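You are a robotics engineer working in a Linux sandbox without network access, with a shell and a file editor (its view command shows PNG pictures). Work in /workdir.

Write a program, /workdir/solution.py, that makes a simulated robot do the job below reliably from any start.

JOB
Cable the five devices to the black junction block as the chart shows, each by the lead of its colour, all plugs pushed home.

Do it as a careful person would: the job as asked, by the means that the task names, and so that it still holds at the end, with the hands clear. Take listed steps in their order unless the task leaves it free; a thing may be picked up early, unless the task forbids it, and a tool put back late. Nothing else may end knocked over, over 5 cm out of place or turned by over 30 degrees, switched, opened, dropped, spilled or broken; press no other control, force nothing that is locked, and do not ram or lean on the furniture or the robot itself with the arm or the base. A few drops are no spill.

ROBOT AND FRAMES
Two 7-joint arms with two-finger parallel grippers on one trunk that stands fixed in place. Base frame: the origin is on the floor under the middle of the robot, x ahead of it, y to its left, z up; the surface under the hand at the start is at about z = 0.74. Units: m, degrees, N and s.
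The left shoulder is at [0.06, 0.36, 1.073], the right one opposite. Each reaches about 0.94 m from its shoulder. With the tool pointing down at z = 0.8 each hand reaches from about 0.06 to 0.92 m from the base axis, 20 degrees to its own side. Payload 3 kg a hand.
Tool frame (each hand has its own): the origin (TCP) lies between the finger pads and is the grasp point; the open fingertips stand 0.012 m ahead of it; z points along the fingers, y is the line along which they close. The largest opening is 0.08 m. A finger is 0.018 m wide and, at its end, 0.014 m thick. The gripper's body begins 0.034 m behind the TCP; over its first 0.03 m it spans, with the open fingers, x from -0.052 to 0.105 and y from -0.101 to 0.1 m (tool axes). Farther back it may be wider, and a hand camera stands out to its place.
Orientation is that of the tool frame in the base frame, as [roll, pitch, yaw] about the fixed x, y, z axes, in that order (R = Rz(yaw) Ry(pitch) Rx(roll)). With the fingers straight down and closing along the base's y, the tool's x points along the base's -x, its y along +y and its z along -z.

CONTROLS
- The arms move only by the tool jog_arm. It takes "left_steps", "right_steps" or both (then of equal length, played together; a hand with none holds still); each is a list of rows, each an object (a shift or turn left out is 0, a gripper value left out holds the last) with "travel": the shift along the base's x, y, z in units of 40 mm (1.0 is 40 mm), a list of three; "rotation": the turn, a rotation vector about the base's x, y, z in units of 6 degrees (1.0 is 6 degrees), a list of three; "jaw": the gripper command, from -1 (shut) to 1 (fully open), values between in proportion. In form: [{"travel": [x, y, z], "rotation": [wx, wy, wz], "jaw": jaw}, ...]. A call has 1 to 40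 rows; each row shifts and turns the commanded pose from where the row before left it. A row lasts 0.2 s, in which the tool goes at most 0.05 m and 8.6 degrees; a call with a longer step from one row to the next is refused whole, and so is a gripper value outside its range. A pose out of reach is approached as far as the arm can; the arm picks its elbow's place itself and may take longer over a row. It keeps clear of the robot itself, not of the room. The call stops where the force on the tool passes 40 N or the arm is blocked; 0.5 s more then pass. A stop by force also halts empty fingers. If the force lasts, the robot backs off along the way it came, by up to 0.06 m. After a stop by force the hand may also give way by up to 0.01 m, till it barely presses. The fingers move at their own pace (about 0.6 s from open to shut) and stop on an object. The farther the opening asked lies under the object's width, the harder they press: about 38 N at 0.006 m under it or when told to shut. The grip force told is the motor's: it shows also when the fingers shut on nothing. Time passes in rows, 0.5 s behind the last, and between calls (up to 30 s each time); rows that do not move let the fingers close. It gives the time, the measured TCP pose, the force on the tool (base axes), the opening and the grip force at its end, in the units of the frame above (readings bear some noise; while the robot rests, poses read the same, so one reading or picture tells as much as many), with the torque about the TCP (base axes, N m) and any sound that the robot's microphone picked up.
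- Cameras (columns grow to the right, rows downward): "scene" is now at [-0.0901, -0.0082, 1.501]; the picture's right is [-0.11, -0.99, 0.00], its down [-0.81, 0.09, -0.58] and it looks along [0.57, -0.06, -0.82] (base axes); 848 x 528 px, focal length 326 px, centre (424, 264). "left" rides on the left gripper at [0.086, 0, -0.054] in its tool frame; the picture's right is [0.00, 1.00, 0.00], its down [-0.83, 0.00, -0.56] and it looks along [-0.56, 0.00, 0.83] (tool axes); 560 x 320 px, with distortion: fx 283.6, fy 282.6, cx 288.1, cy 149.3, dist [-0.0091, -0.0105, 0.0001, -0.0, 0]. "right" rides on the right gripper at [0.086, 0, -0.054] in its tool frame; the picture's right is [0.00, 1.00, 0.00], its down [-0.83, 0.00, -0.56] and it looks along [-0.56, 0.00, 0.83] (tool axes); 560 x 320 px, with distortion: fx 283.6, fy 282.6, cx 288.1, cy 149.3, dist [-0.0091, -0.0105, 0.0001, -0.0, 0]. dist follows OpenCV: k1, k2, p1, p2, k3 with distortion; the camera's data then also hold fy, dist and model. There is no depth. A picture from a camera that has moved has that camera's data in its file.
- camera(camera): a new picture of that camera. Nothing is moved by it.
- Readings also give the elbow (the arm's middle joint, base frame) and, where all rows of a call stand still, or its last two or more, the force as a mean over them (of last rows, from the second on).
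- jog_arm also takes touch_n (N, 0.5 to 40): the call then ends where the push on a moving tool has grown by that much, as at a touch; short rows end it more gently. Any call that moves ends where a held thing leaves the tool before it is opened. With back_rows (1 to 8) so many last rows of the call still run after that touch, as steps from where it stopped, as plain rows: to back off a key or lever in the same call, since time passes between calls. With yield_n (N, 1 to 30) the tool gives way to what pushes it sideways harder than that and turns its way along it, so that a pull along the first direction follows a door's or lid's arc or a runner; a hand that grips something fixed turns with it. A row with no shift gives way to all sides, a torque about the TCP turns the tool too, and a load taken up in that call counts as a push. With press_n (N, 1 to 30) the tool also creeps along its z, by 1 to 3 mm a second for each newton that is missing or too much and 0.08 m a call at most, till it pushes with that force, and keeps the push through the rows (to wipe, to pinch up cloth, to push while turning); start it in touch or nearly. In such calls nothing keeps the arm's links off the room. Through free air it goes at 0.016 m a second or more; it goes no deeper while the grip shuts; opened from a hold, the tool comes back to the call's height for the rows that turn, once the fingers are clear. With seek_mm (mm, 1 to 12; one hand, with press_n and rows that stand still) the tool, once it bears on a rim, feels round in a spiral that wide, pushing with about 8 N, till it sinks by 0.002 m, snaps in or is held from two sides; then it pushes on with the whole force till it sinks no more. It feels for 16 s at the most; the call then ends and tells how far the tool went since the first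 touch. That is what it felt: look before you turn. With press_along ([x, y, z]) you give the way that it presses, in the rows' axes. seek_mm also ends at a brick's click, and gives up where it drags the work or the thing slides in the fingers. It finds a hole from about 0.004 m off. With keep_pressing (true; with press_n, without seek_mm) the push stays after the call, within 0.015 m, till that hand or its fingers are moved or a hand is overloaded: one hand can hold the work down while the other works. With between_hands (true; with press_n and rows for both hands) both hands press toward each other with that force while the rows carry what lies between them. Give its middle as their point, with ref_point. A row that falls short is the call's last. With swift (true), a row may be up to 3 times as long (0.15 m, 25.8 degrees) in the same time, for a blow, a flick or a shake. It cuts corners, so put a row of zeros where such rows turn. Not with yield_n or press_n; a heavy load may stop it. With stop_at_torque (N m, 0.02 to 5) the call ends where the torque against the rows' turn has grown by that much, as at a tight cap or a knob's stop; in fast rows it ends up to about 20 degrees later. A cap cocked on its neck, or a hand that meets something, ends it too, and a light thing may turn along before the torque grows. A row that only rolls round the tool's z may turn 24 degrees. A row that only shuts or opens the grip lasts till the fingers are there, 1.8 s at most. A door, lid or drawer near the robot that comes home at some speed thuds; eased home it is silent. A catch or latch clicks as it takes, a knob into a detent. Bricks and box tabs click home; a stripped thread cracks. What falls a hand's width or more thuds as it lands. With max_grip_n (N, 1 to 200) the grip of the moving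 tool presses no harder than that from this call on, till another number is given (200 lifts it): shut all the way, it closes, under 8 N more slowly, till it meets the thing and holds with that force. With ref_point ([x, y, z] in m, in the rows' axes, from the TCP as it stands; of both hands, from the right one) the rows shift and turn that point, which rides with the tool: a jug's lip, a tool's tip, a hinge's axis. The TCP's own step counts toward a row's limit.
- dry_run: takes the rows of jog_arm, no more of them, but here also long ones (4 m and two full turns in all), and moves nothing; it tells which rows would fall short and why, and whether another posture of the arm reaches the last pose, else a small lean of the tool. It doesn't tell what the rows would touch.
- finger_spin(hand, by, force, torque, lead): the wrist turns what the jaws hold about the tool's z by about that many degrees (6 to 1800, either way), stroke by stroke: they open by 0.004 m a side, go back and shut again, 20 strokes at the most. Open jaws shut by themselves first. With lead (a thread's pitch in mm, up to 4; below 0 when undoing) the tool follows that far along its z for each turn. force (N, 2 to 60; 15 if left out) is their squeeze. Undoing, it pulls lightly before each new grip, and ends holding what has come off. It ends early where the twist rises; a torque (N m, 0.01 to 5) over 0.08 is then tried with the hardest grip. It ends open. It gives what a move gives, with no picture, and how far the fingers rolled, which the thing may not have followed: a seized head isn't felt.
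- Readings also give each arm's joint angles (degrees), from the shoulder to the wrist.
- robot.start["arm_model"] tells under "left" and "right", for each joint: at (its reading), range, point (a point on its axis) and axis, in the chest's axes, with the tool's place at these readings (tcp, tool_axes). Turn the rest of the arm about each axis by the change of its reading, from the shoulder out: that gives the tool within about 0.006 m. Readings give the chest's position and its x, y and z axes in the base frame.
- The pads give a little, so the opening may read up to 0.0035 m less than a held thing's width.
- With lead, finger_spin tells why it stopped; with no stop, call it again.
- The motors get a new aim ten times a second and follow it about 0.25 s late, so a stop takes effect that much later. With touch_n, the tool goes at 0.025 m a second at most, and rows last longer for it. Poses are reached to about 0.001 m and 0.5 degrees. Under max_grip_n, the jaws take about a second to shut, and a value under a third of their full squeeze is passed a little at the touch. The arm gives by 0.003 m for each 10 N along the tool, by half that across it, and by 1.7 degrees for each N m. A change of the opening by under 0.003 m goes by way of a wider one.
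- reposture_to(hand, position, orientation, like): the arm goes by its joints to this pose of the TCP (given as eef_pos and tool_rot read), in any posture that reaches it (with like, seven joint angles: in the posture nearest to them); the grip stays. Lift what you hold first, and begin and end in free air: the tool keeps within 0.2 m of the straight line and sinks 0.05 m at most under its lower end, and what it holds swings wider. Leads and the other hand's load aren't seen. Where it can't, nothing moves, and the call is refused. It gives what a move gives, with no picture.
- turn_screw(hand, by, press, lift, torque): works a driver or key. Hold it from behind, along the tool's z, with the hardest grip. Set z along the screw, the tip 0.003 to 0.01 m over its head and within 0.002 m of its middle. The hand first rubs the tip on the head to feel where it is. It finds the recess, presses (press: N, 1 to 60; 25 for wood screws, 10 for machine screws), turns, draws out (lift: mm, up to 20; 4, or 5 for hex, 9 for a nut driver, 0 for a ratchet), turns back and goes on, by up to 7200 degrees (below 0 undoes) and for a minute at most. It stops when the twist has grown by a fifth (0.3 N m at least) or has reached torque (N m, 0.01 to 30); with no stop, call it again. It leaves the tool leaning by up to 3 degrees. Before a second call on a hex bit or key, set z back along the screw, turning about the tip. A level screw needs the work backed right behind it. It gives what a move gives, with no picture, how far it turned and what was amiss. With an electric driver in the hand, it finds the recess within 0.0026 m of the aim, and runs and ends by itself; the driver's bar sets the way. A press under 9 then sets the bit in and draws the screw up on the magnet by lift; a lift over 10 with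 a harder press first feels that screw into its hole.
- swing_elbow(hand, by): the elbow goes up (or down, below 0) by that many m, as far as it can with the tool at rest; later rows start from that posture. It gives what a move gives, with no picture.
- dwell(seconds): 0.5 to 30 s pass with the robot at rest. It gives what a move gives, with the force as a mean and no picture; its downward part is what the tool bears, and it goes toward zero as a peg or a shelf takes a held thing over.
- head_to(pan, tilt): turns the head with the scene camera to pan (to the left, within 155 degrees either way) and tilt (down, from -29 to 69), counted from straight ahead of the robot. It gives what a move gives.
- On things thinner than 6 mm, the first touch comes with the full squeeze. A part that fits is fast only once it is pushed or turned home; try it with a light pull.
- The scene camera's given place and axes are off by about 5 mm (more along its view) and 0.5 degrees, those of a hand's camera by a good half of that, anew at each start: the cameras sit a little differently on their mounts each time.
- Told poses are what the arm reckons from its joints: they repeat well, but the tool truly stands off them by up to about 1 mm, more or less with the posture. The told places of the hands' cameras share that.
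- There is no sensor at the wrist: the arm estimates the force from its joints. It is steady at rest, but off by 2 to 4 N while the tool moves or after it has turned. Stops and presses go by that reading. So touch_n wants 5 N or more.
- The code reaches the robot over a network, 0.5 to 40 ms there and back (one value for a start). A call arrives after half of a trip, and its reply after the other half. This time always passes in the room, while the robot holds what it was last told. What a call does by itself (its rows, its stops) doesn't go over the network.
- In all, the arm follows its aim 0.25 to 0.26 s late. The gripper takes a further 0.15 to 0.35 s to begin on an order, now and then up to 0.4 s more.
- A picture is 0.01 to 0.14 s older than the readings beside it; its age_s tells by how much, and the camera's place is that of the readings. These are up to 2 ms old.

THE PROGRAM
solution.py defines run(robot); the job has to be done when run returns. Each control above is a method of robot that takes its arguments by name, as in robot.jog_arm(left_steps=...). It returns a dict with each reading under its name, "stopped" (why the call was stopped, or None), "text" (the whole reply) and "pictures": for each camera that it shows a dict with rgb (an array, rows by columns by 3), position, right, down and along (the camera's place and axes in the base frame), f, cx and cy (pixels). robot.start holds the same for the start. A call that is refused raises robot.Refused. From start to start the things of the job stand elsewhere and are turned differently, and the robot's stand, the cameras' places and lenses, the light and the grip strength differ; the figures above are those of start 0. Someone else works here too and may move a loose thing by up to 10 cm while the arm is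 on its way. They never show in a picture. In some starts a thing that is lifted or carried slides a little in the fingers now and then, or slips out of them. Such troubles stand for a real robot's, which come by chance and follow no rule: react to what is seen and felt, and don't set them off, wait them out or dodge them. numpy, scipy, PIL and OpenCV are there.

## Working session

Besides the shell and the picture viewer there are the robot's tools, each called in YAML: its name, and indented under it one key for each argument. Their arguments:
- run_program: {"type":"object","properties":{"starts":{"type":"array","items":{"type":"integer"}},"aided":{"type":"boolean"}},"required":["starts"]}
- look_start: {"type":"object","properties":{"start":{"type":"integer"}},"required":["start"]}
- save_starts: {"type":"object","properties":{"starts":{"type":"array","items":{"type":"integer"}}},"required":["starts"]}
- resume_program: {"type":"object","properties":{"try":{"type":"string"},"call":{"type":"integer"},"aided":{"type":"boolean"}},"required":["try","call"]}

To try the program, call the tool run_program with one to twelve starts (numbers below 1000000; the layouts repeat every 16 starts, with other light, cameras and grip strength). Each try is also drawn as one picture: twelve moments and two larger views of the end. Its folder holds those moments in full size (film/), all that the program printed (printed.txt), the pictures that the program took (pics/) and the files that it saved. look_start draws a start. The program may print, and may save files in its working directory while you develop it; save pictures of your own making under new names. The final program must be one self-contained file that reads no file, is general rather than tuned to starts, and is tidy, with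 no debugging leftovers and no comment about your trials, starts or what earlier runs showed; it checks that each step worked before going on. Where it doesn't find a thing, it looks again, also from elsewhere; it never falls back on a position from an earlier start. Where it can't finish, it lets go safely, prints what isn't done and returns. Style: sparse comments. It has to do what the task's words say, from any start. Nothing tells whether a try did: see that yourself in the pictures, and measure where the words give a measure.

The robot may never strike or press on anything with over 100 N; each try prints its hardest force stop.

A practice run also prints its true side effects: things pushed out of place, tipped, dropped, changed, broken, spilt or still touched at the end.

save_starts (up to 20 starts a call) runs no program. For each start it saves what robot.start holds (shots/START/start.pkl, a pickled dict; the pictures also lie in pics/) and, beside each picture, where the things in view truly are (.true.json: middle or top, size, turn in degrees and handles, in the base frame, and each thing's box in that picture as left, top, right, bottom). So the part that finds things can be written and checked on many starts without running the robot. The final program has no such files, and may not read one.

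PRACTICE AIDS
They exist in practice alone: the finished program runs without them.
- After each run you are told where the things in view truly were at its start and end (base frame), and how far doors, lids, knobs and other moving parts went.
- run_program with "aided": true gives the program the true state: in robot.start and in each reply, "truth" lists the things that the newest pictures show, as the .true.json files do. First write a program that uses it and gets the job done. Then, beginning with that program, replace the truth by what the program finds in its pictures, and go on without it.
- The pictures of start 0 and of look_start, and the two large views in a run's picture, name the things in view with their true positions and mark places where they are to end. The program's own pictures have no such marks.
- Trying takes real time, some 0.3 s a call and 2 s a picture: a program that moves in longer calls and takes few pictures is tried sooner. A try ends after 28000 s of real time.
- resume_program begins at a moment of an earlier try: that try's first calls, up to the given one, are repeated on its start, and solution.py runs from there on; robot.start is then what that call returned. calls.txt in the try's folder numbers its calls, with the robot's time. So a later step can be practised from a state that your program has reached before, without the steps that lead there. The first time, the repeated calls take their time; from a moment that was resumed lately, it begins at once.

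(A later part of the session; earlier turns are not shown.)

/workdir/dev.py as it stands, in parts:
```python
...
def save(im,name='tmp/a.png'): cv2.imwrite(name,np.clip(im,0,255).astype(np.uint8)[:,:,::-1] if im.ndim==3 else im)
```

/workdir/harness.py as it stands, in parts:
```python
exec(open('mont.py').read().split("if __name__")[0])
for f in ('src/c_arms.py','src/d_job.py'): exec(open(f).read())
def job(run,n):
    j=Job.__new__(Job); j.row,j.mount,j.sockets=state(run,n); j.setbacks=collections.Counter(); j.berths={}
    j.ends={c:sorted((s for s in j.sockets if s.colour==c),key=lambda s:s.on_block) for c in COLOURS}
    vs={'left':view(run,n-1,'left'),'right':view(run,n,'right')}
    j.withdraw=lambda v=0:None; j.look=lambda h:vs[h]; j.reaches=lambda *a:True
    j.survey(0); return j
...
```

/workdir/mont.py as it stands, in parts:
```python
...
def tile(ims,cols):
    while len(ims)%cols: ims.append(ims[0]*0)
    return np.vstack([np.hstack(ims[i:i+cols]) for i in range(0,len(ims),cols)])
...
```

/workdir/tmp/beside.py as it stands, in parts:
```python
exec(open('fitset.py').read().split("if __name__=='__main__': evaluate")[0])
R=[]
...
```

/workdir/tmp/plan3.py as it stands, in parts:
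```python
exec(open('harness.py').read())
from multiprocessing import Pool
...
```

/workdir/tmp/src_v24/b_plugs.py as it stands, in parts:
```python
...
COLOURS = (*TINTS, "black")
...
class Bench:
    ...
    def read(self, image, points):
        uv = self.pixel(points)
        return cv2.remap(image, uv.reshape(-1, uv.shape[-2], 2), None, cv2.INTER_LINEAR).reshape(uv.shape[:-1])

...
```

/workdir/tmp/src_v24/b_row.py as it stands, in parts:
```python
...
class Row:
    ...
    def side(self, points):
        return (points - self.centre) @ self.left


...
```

View /workdir/tmp/a.png

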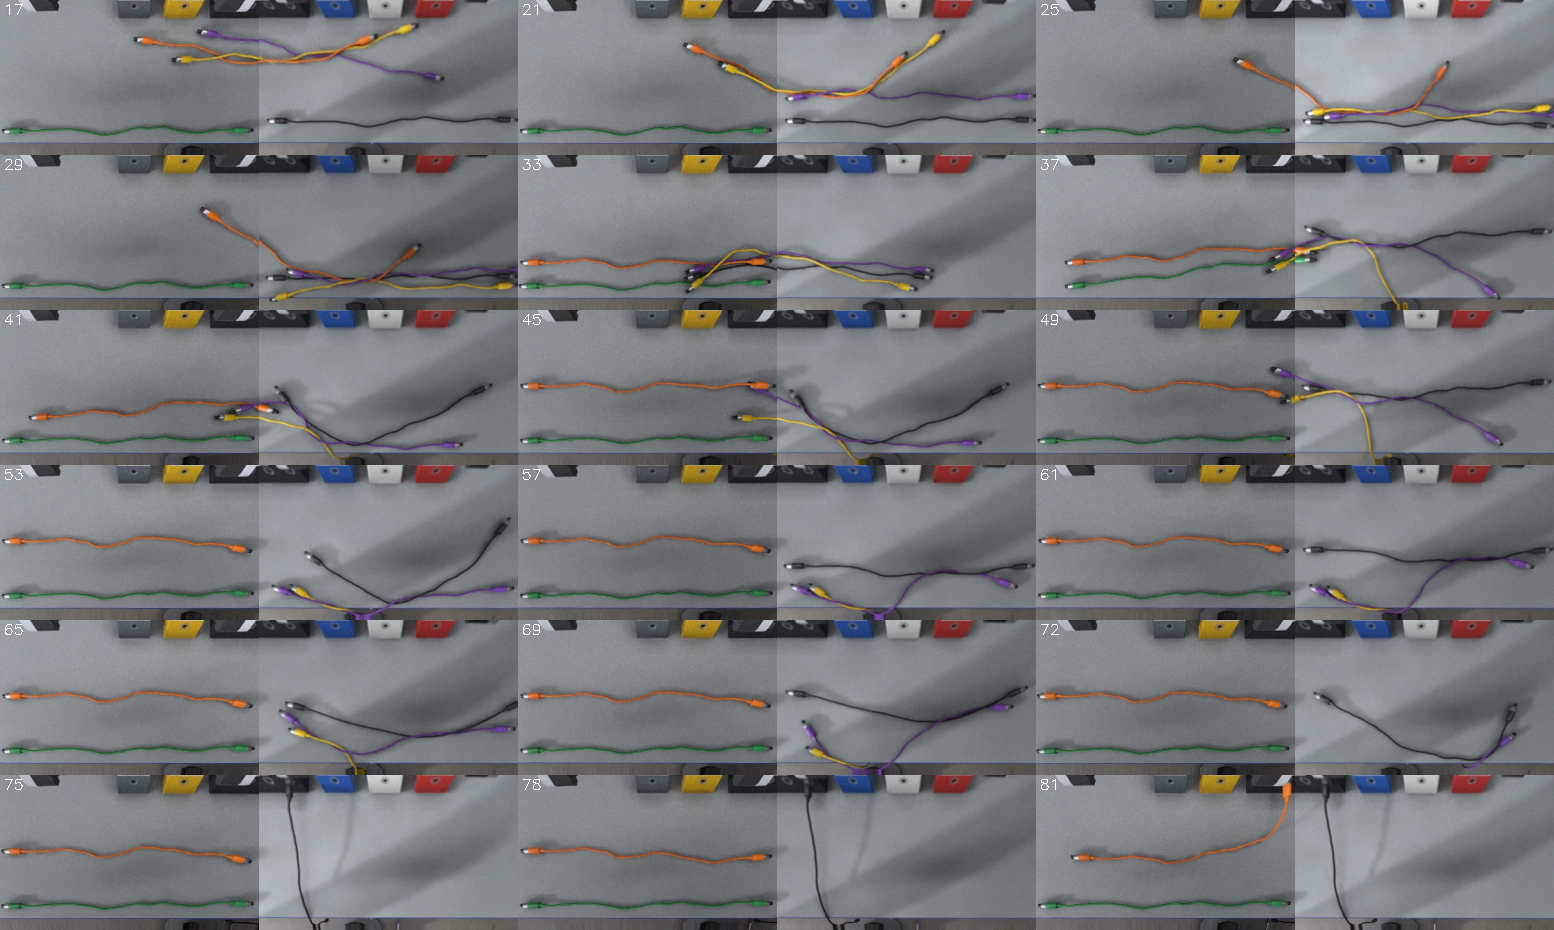

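```bash
cd /workdir; cat harness.py; cat > tmp/trace.py <<'E'
exec(open('harness.py').read().split("if __name__")[0])
from scipy import sparse
from scipy.sparse import csgraph
import time
class Overview(Bench):
    def __init__(self, left, right):
        cut = round(1000 * (left.origin - right.origin) @ left.row.left) + 90
        join = lambda a, b: np.hstack([b[:, :cut], a[:, 90:]])
        self.row, self.origin, self.points, self.seen = right.row, right.origin, join(left.points, right.points), join(left.seen, right.seen)
        self.shares = {colour: join(left.shares[colour], right.shares[colour]) for colour in COLOURS}
        self.rgb = join(left.rgb, right.rgb)
    def trace(self, colour, start, end):
        shares = {c: s ** (4 if c == "black" else 1) for c, s in self.shares.items()}
        toll = 1 + 10 * (1 - shares[colour]) + 30 * (1 - np.max(list(shares.values()), 0))
        index = np.arange(toll.size).reshape(toll.shape)
        a, b = np.append(index[:-1], index[:, :-1]), np.append(index[1:], index[:, 1:])
        first, last = (np.linalg.norm(self.points - place, axis=2).argmin() for place in (start, end))
        before = csgraph.dijkstra(sparse.csr_matrix((toll.flat[a] + toll.flat[b], (a, b)), (toll.size,) * 2), False, last, True)[1]
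        path = [first]
        while path[-1] != last:
            path.append(before[path[-1]])
        seen = np.array([shares[c].flat[path] for c in COLOURS])
        top = [COLOURS[k] if seen[k, i] > 0.6 and shares[colour].flat[path[i]] < 0.3 else None for i, k in enumerate(seen.argmax(0))]
        return path, top
if __name__=='__main__':
  ims=[]
  for run in sys.argv[1:]:
    run,_,n=run.partition(':')
    j=job(run,int(n) if n else first(run))
    o=Overview(j.benches['left'],j.benches['right'])
    im=np.clip(o.rgb,0,255).astype(np.uint8).copy(); out=[]
    for c in COLOURS:
        pair=sorted([p for p in j.loose if p.colour==c],key=lambda p:-j.row.side(p.pos))
        if len(pair)<2: out.append(c[:2]+':?'); continue
        t=time.time(); path,top=o.trace(c,pair[0].pos,pair[1].pos)
        runs=[(k,list(g)) for k,g in itertools.groupby(zip(path,top),key=lambda x:x[1]) if k]
        out.append(c[:2]+':'+','.join('%s%d@%.0f'%(k[:2],len(g),1000*j.row.side(o.points.reshape(-1,3)[g[0][0]])) for k,g in runs))
        for k,g in runs:
            y,x=np.unravel_index(g[0][0],o.seen.shape); cv2.circle(im,(int(x),int(y)),12,(255,255,255) if len(g)>1 else (255,0,0),1)
    print(run,n,'L%d'%(int(run.split('start')[1])%16),'  '.join(out),'%.1fs'%(time.time()-t))
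    im=im[:270,160:-160][:,::-1].copy(); cv2.putText(im,run[9:]+' '+n,(3,260),0,0.8,(255,0,0),2); ims.append(im)
  save(tile(ims[:16],2))
E
python tmp/trace.py $(ls runs | grep -E '^02[234]_' | awk -Fstart '{print $2%16, $0}' | sort -n | cut -d' ' -f2)
```

```text
exec(open('mont.py').read().split("if __name__")[0])
for f in ('src/c_arms.py','src/d_job.py'): exec(open(f).read())
def job(run,n):
    j=Job.__new__(Job); j.row,j.mount,j.sockets=state(run,n); j.setbacks=collections.Counter(); j.berths={}
    j.ends={c:sorted((s for s in j.sockets if s.colour==c),key=lambda s:s.on_block) for c in COLOURS}
    vs={'left':view(run,n-1,'left'),'right':view(run,n,'right')}
    j.withdraw=lambda v=0:None; j.look=lambda h:vs[h]; j.reaches=lambda *a:True
    j.survey(0); return j
def first(run): return sorted(int(f[-7:-4]) for f in glob.glob(f'runs/{run}/state*.pkl'))[0]Traceback (most recent call last):
  File "/workdir/tmp/trace.py", line 1, in <module>
    exec(open('harness.py').read().split("if __name__")[0])
    ~~~~^^^^^^^^^^^^^^^^^^^^^^^^^^^^^^^^^^^^^^^^^^^^^^^^^^^
  File "<string>", line 1
    exec(open('mont.py').read().split("
                                      ^
SyntaxError: unterminated string literal (detected at line 1)
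```

```bash
cd /workdir; mv tmp/trace.py tmp/tr1.py; sed -i "1s/.*/exec(open('harness.py').read())/" tmp/tr1.py; python tmp/tr1.py $(ls runs | grep -E '^02[234]_' | awk -Fstart '{print $2%16, $0}' | sort -n | cut -d' ' -f2)
```

```text
024_start16  L0 or:  ye:  gr:  pu:  bl: 0.1s
022_start17  L1 or:ye5@202,ye13@179  ye:or1@128,or2@126,or1@123,or22@98  gr:  pu:  bl: 0.1s
023_start17  L1 or:ye8@203,ye1@183,ye15@179  ye:or2@125,or1@121,or22@97  gr:  pu:  bl: 0.1s
024_start1  L1 or:ye10@191,ye15@167  ye:or19@83  gr:  pu:  bl: 0.1s
022_start18  L2 or:ye23@66  ye:  gr:  pu:  bl: 0.1s
023_start18  L2 or:ye22@68  ye:  gr:  pu:  bl: 0.1s
022_start19  L3 or:ye9@99  ye:or55@-5,pu23@-107,or1@-185,or19@-186  gr:  pu:ye12@-87,or9@-169,bl5@-256  bl: 0.1s
023_start19  L3 or:ye8@97  ye:or55@-4,or22@-184  gr:  pu:ye14@-86,bl2@-101,or11@-169,bl12@-252  bl: 0.1s
024_start3  L3 or:ye9@95  ye:or54@-12,or1@-62,or22@-189  gr:  pu:ye10@-96,or10@-175,bl9@-259  bl: 0.1s
022_start20  L4 or:pu14@270  ye:pu8@161,or1@154  gr:  pu:  bl: 0.1s
024_start20  L4 or:pu14@269  ye:pu7@161  gr:  pu:  bl: 0.1s
022_start21  L5 or:  ye:or21@12  gr:  pu:  bl: 0.1s
024_start21  L5 or:  ye:or15@14,or6@-1  gr:  pu:  bl: 0.1s
022_start22  L6 or:pu40@26  ye:  gr:bl14@-55  pu:  bl: 0.1s
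023_start22  L6 or:pu36@25  ye:  gr:bl10@-56  pu:  bl: 0.1s
024_start23  L7 or:  ye:  gr:  pu:  bl: 0.1s
022_start24  L8 or:  ye:  gr:  pu:  bl:or15@-68 0.1s
024_start24  L8 or:  ye:  gr:  pu:  bl:or18@-65 0.1s
022_start25  L9 or:  ye:or18@-8  gr:bl55@-228  pu:  bl: 0.1s
023_start25  L9 or:  ye:or19@-7  gr:bl54@-228  pu:  bl: 0.1s
022_start26  L10 or:  ye:or15@40,or19@-23,or13@-138  gr:  pu:  bl: 0.1s
024_start26  L10 or:  ye:or14@42,or18@-22,or13@-136  gr:  pu:  bl: 0.1s
024_start27  L11 or:  ye:or23@79  gr:  pu:  bl: 0.1s
022_start28  L12 or:  ye:or15@-139  gr:  pu:  bl:pu13@1,pu34@-104 0.1s
023_start28  L12 or:  ye:or15@-140  gr:  pu:  bl:pu15@2,pu32@-105 0.1s
024_start29  L13 or:  ye:  gr:  pu:ye23@32  bl: 0.1s
022_start30  L14 or:  ye:  gr:  pu:or70@50  bl: 0.1s
024_start30  L14 or:  ye:  gr:  pu:or66@46  bl: 0.1s
022_start31  L15 or:  ye:  gr:  pu:  bl: 0.1s
024_start31  L15 or:  ye:  gr:  pu:  bl: 0.1s
```

```bash
cd /workdir; python tmp/tr1.py 024_start1 023_start18 024_start3 024_start20 024_start21 023_start22 024_start24 023_start25 024_start26 024_start27 023_start28 024_start30 024_start31 024_start29 >/dev/null
```

```text
(no output)
```

View /workdir/tmp/a.png

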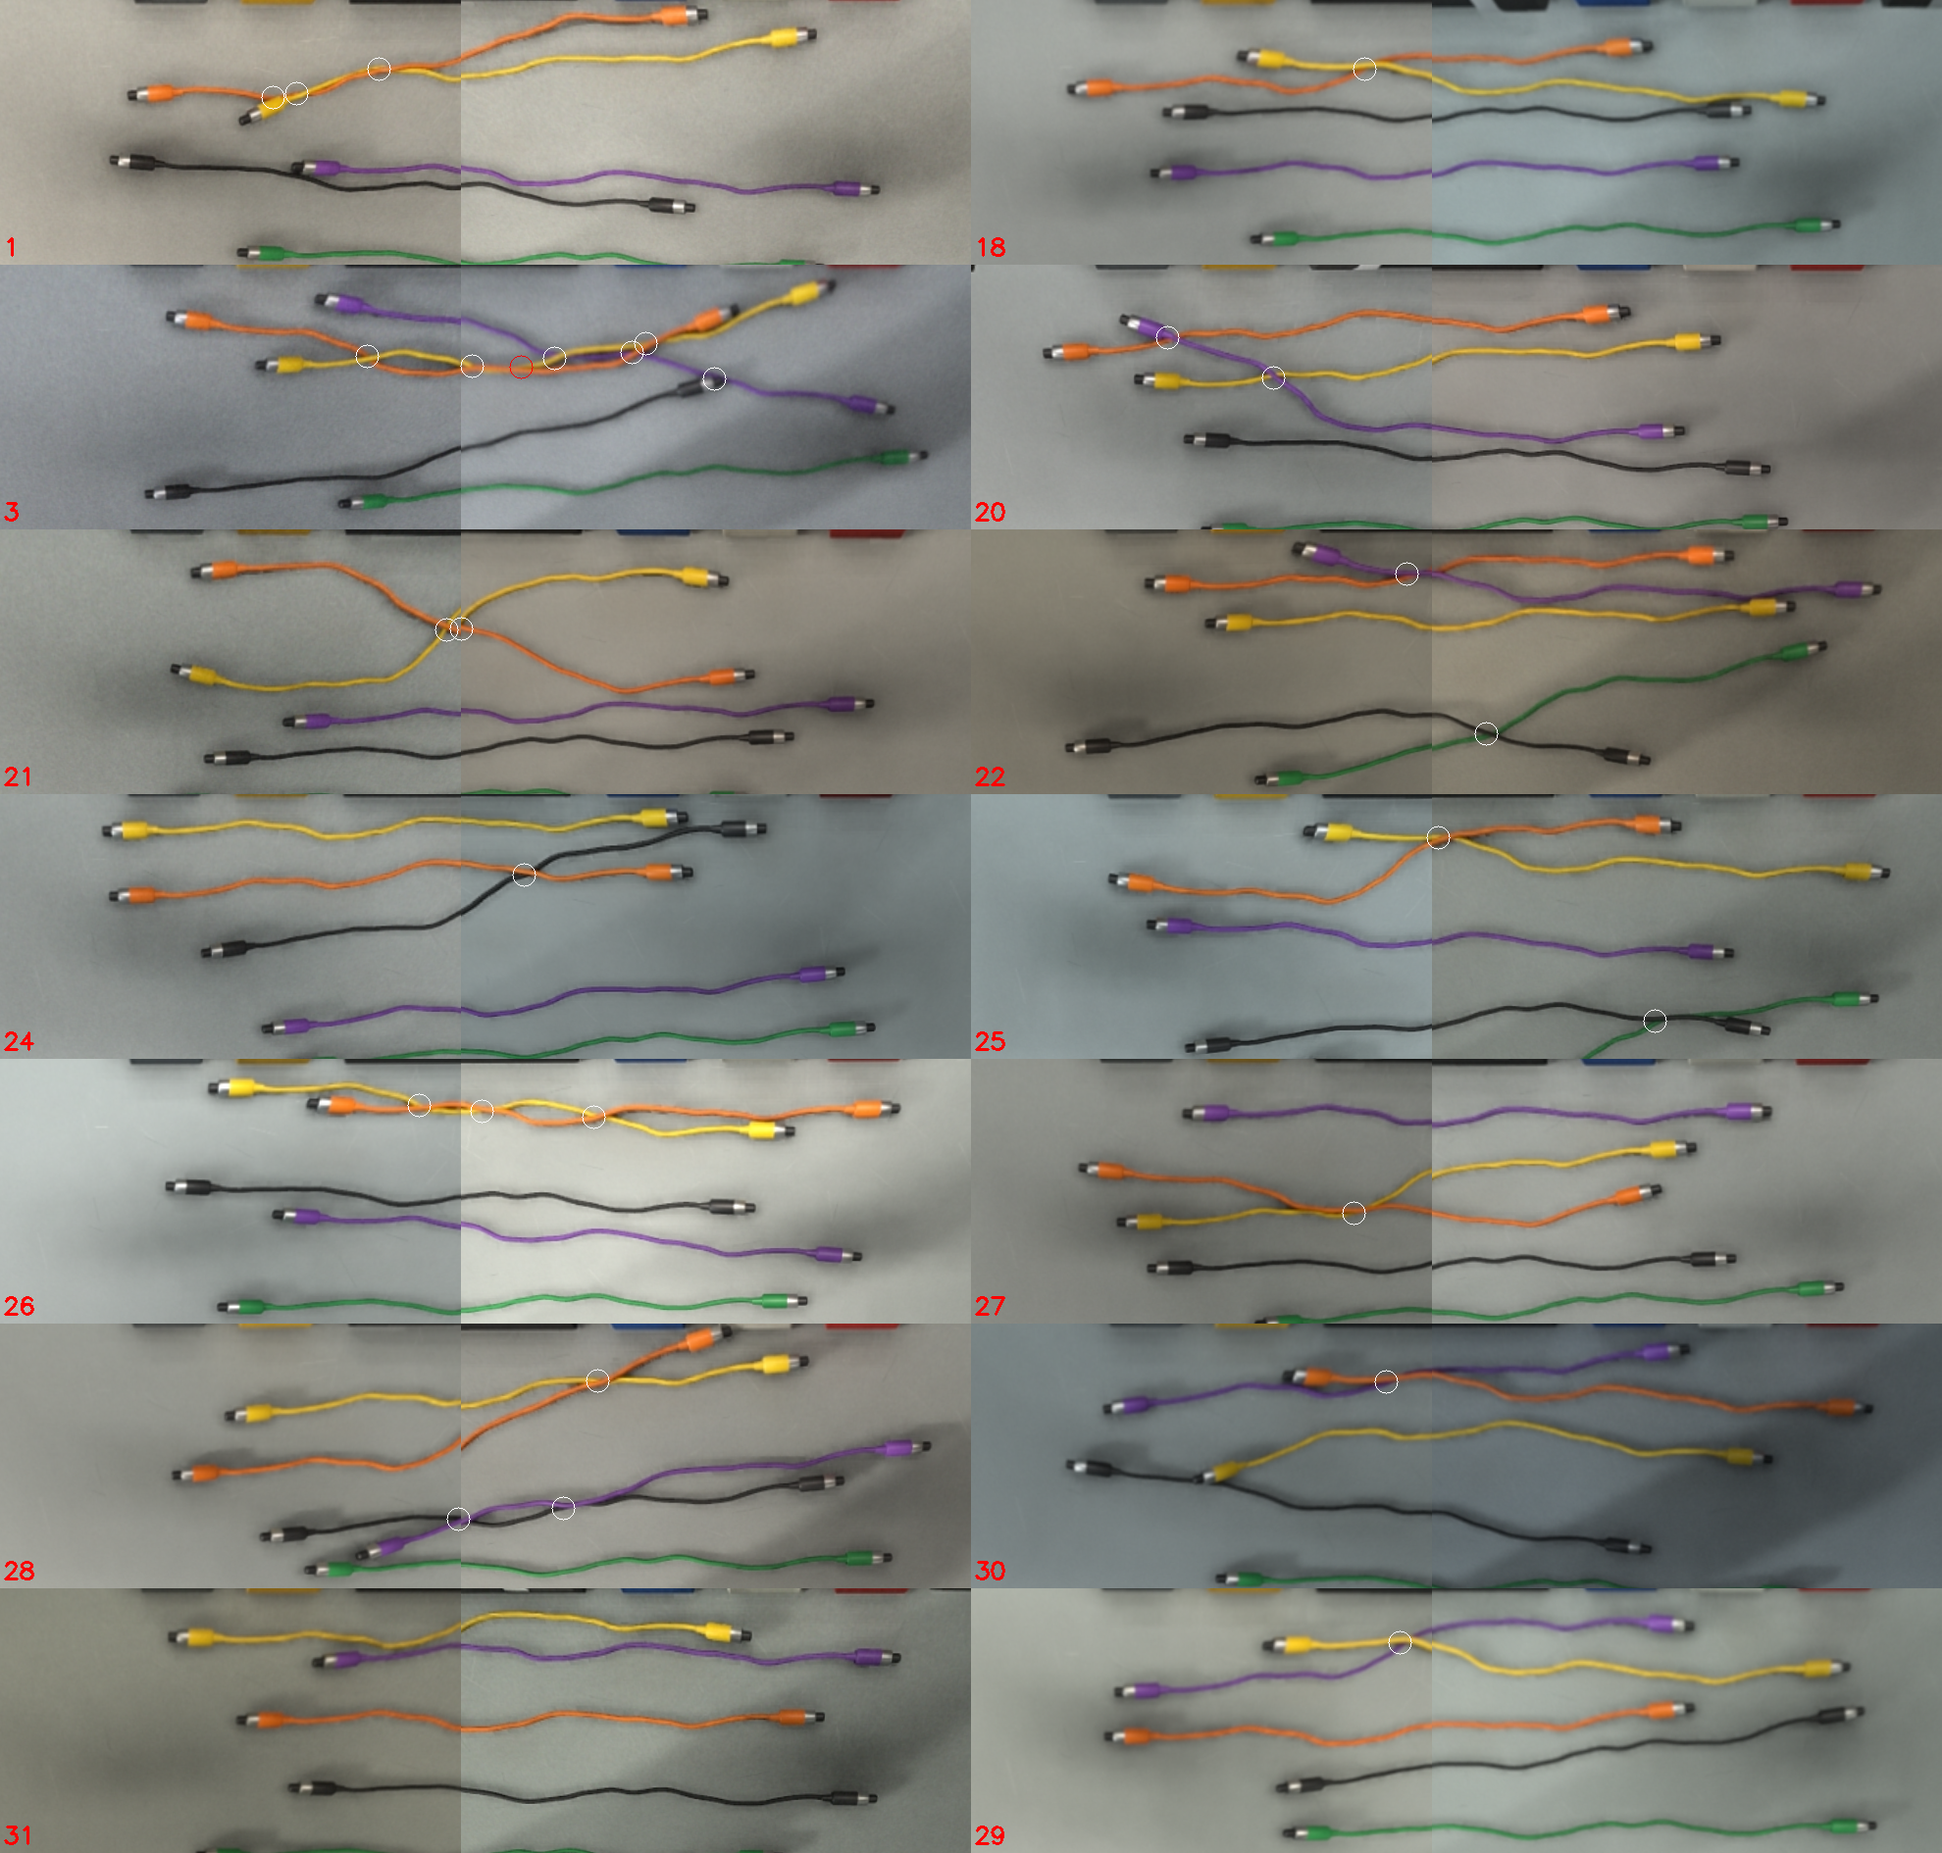

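```bash
cd /workdir; ./lg.sh $(ls runs | grep -E '^024_') > tmp/o.txt; grep -E "==|left the tool|FORCE|DOUBT|retested|HEARD|blocked|CLOSE-NONE|take False|push False" tmp/o.txt | grep -v "^v.*NONE |tugged" | sed -e 's/; the commanded pose[^|]*//g' -e 's/|spot [^ ]* [^ ]*//g' | cut -c1-330
```

```text
== 024_start1
v9 [cf14]l gr(258,194)>185 (ends,-2,-25,1.96)  r gr(272,-337)>-50 (side,-92,4,1.0)  e.87 CLOSE-NONE 
v21 [cf15]l gr(261,191)>185 (ends,-4,-25,1.96)  r gr(272,-339)>-50 (side,-91,4,1.8)  e.85 CLOSE-NONE 
== 024_start16
== 024_start20
== 024_start21
v25 r ye(47,-242)>-303 (ends,-8,12,1.65)  l ye(151,266)>-2 (side,80,4,1.0)  e.91 |take False w 0.0 z0.7594 
v28 r ye(22,-252)>-303 (corners,15,26,1.98)  l ye(151,265)>-2 (side,86,4,1.0)  c.86 s.88 |move [right, left] {step: 0.03} SHORT None stopped in row 3 (right hand): the held thing left the tool|put False d0.043 u-0.260 d0.152 u0.258 
v66 l or(210,493)>298 (final,94,20,0.0) f.88 OK |move [left] {} SHORT None None [(([0.482, 0.4 , 0.917]), ([ 56., 22., -76., 136., -126., -32., 118.]))] |FORCE reposture_to {hand: left, position: [np.float64(0.3659269773947333), np.float64(0.4013426353751881), np.float64(1.055)] |reposture left False [ 33. 4. -46. 143. -76. 6. 7
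v69 r ye(135,-468)>-303 (final,-58,20,0.6) |FORCE jog_arm {} stopped in row 2 (left hand): the force on the tool passed i 521.9 |move [left, right] {} SHORT None stopped in row 2 (left hand): the force on the tool passed its limit at 40 N (the readings a CLOSE-NONE |FORCE jog_arm {} stopped in row 2 (left hand): the force on the
== 024_start23
== 024_start24
== 024_start26
== 024_start27
v17 [cf6]l gr(270,471)>191 (side,-100,4,1.3)  r gr(258,-56)>-44 (side,-103,4,1.24)  |move [left, right] {} SHORT None stopped in row 13 (left hand): the arm was blocked (arm near the other arm); the commanded p CLOSE-NONE 
v27 l pu(55,221)>94 (ends,1,12,1.62)  r pu(53,-312)>-188 (ends,0,12,1.62)  e.86 e.86 |move [left, right] {step: 0.03} SHORT None stopped in row 8 (right hand): the held thing left the tool|put False d0.125 u-0.040 d0.125 u-0.588 
== 024_start29
== 024_start3
v69 r pu(167,-530)>-192 (ends,1,12,1.68)  l pu(229,-81)>91 (side,35,4,1.09)  CLOSE-NONE 
v72 l bl(152,-69)>-93 (final,59,20,0.0) f.77 |HEARD snap, thud, thud jog_arm OK 
== 024_start30
v9 [cf21]l gr(260,187)>180 (ends,-1,-25,1.95)  r gr(273,-348)>-56 (ends,-1,-25,1.95)  e.86 e.85 |move [left, right] {step: 0.03} SHORT None stopped in row 8 (right hand): the held thing left the tool|put False d0.245 u0.588 d0.245 u0.040 |HEARD thud, thud jog_arm 
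== 024_start31
v50 [cf1]l or(197,484)>290 (final,94,20,0.0) f.84 OK |move [left] {} SHORT None None [(([0.487, 0.353, 0.912]), ([-114., -26., 100., 138., -119., -32., 119.]))] |FORCE reposture_to {hand: left, position: [np.float64(0.3660361420024193), np.float64(0.36128084950698236), np.float64(1.055) |reposture left False [-81. -36. 82. 151. 
v59 [cf1]r pu(141,-344)>-202 (final,-81,20,0.3) f.81 |HEARD pop jog_arm OK |from [-19. 0.2 -0.2] 
v62 |HEARD pop jog_arm OK |retested black -0.103 True False |take False w 0.0 z0.7887 |retested black -0.421 False False 
v76 |HEARD pop jog_arm OK |retested orange 0.290 True False |HEARD pop jog_arm OK |retested purple 0.081 True False |HEARD pop jog_arm OK |retested orange 0.035 True False |HEARD pop jog_arm OK |retested yellow -0.011 True False |HEARD pop jog_arm OK |retested green -0.057 True False |HEARD pop jog_arm OK |retested purple -0.202
```

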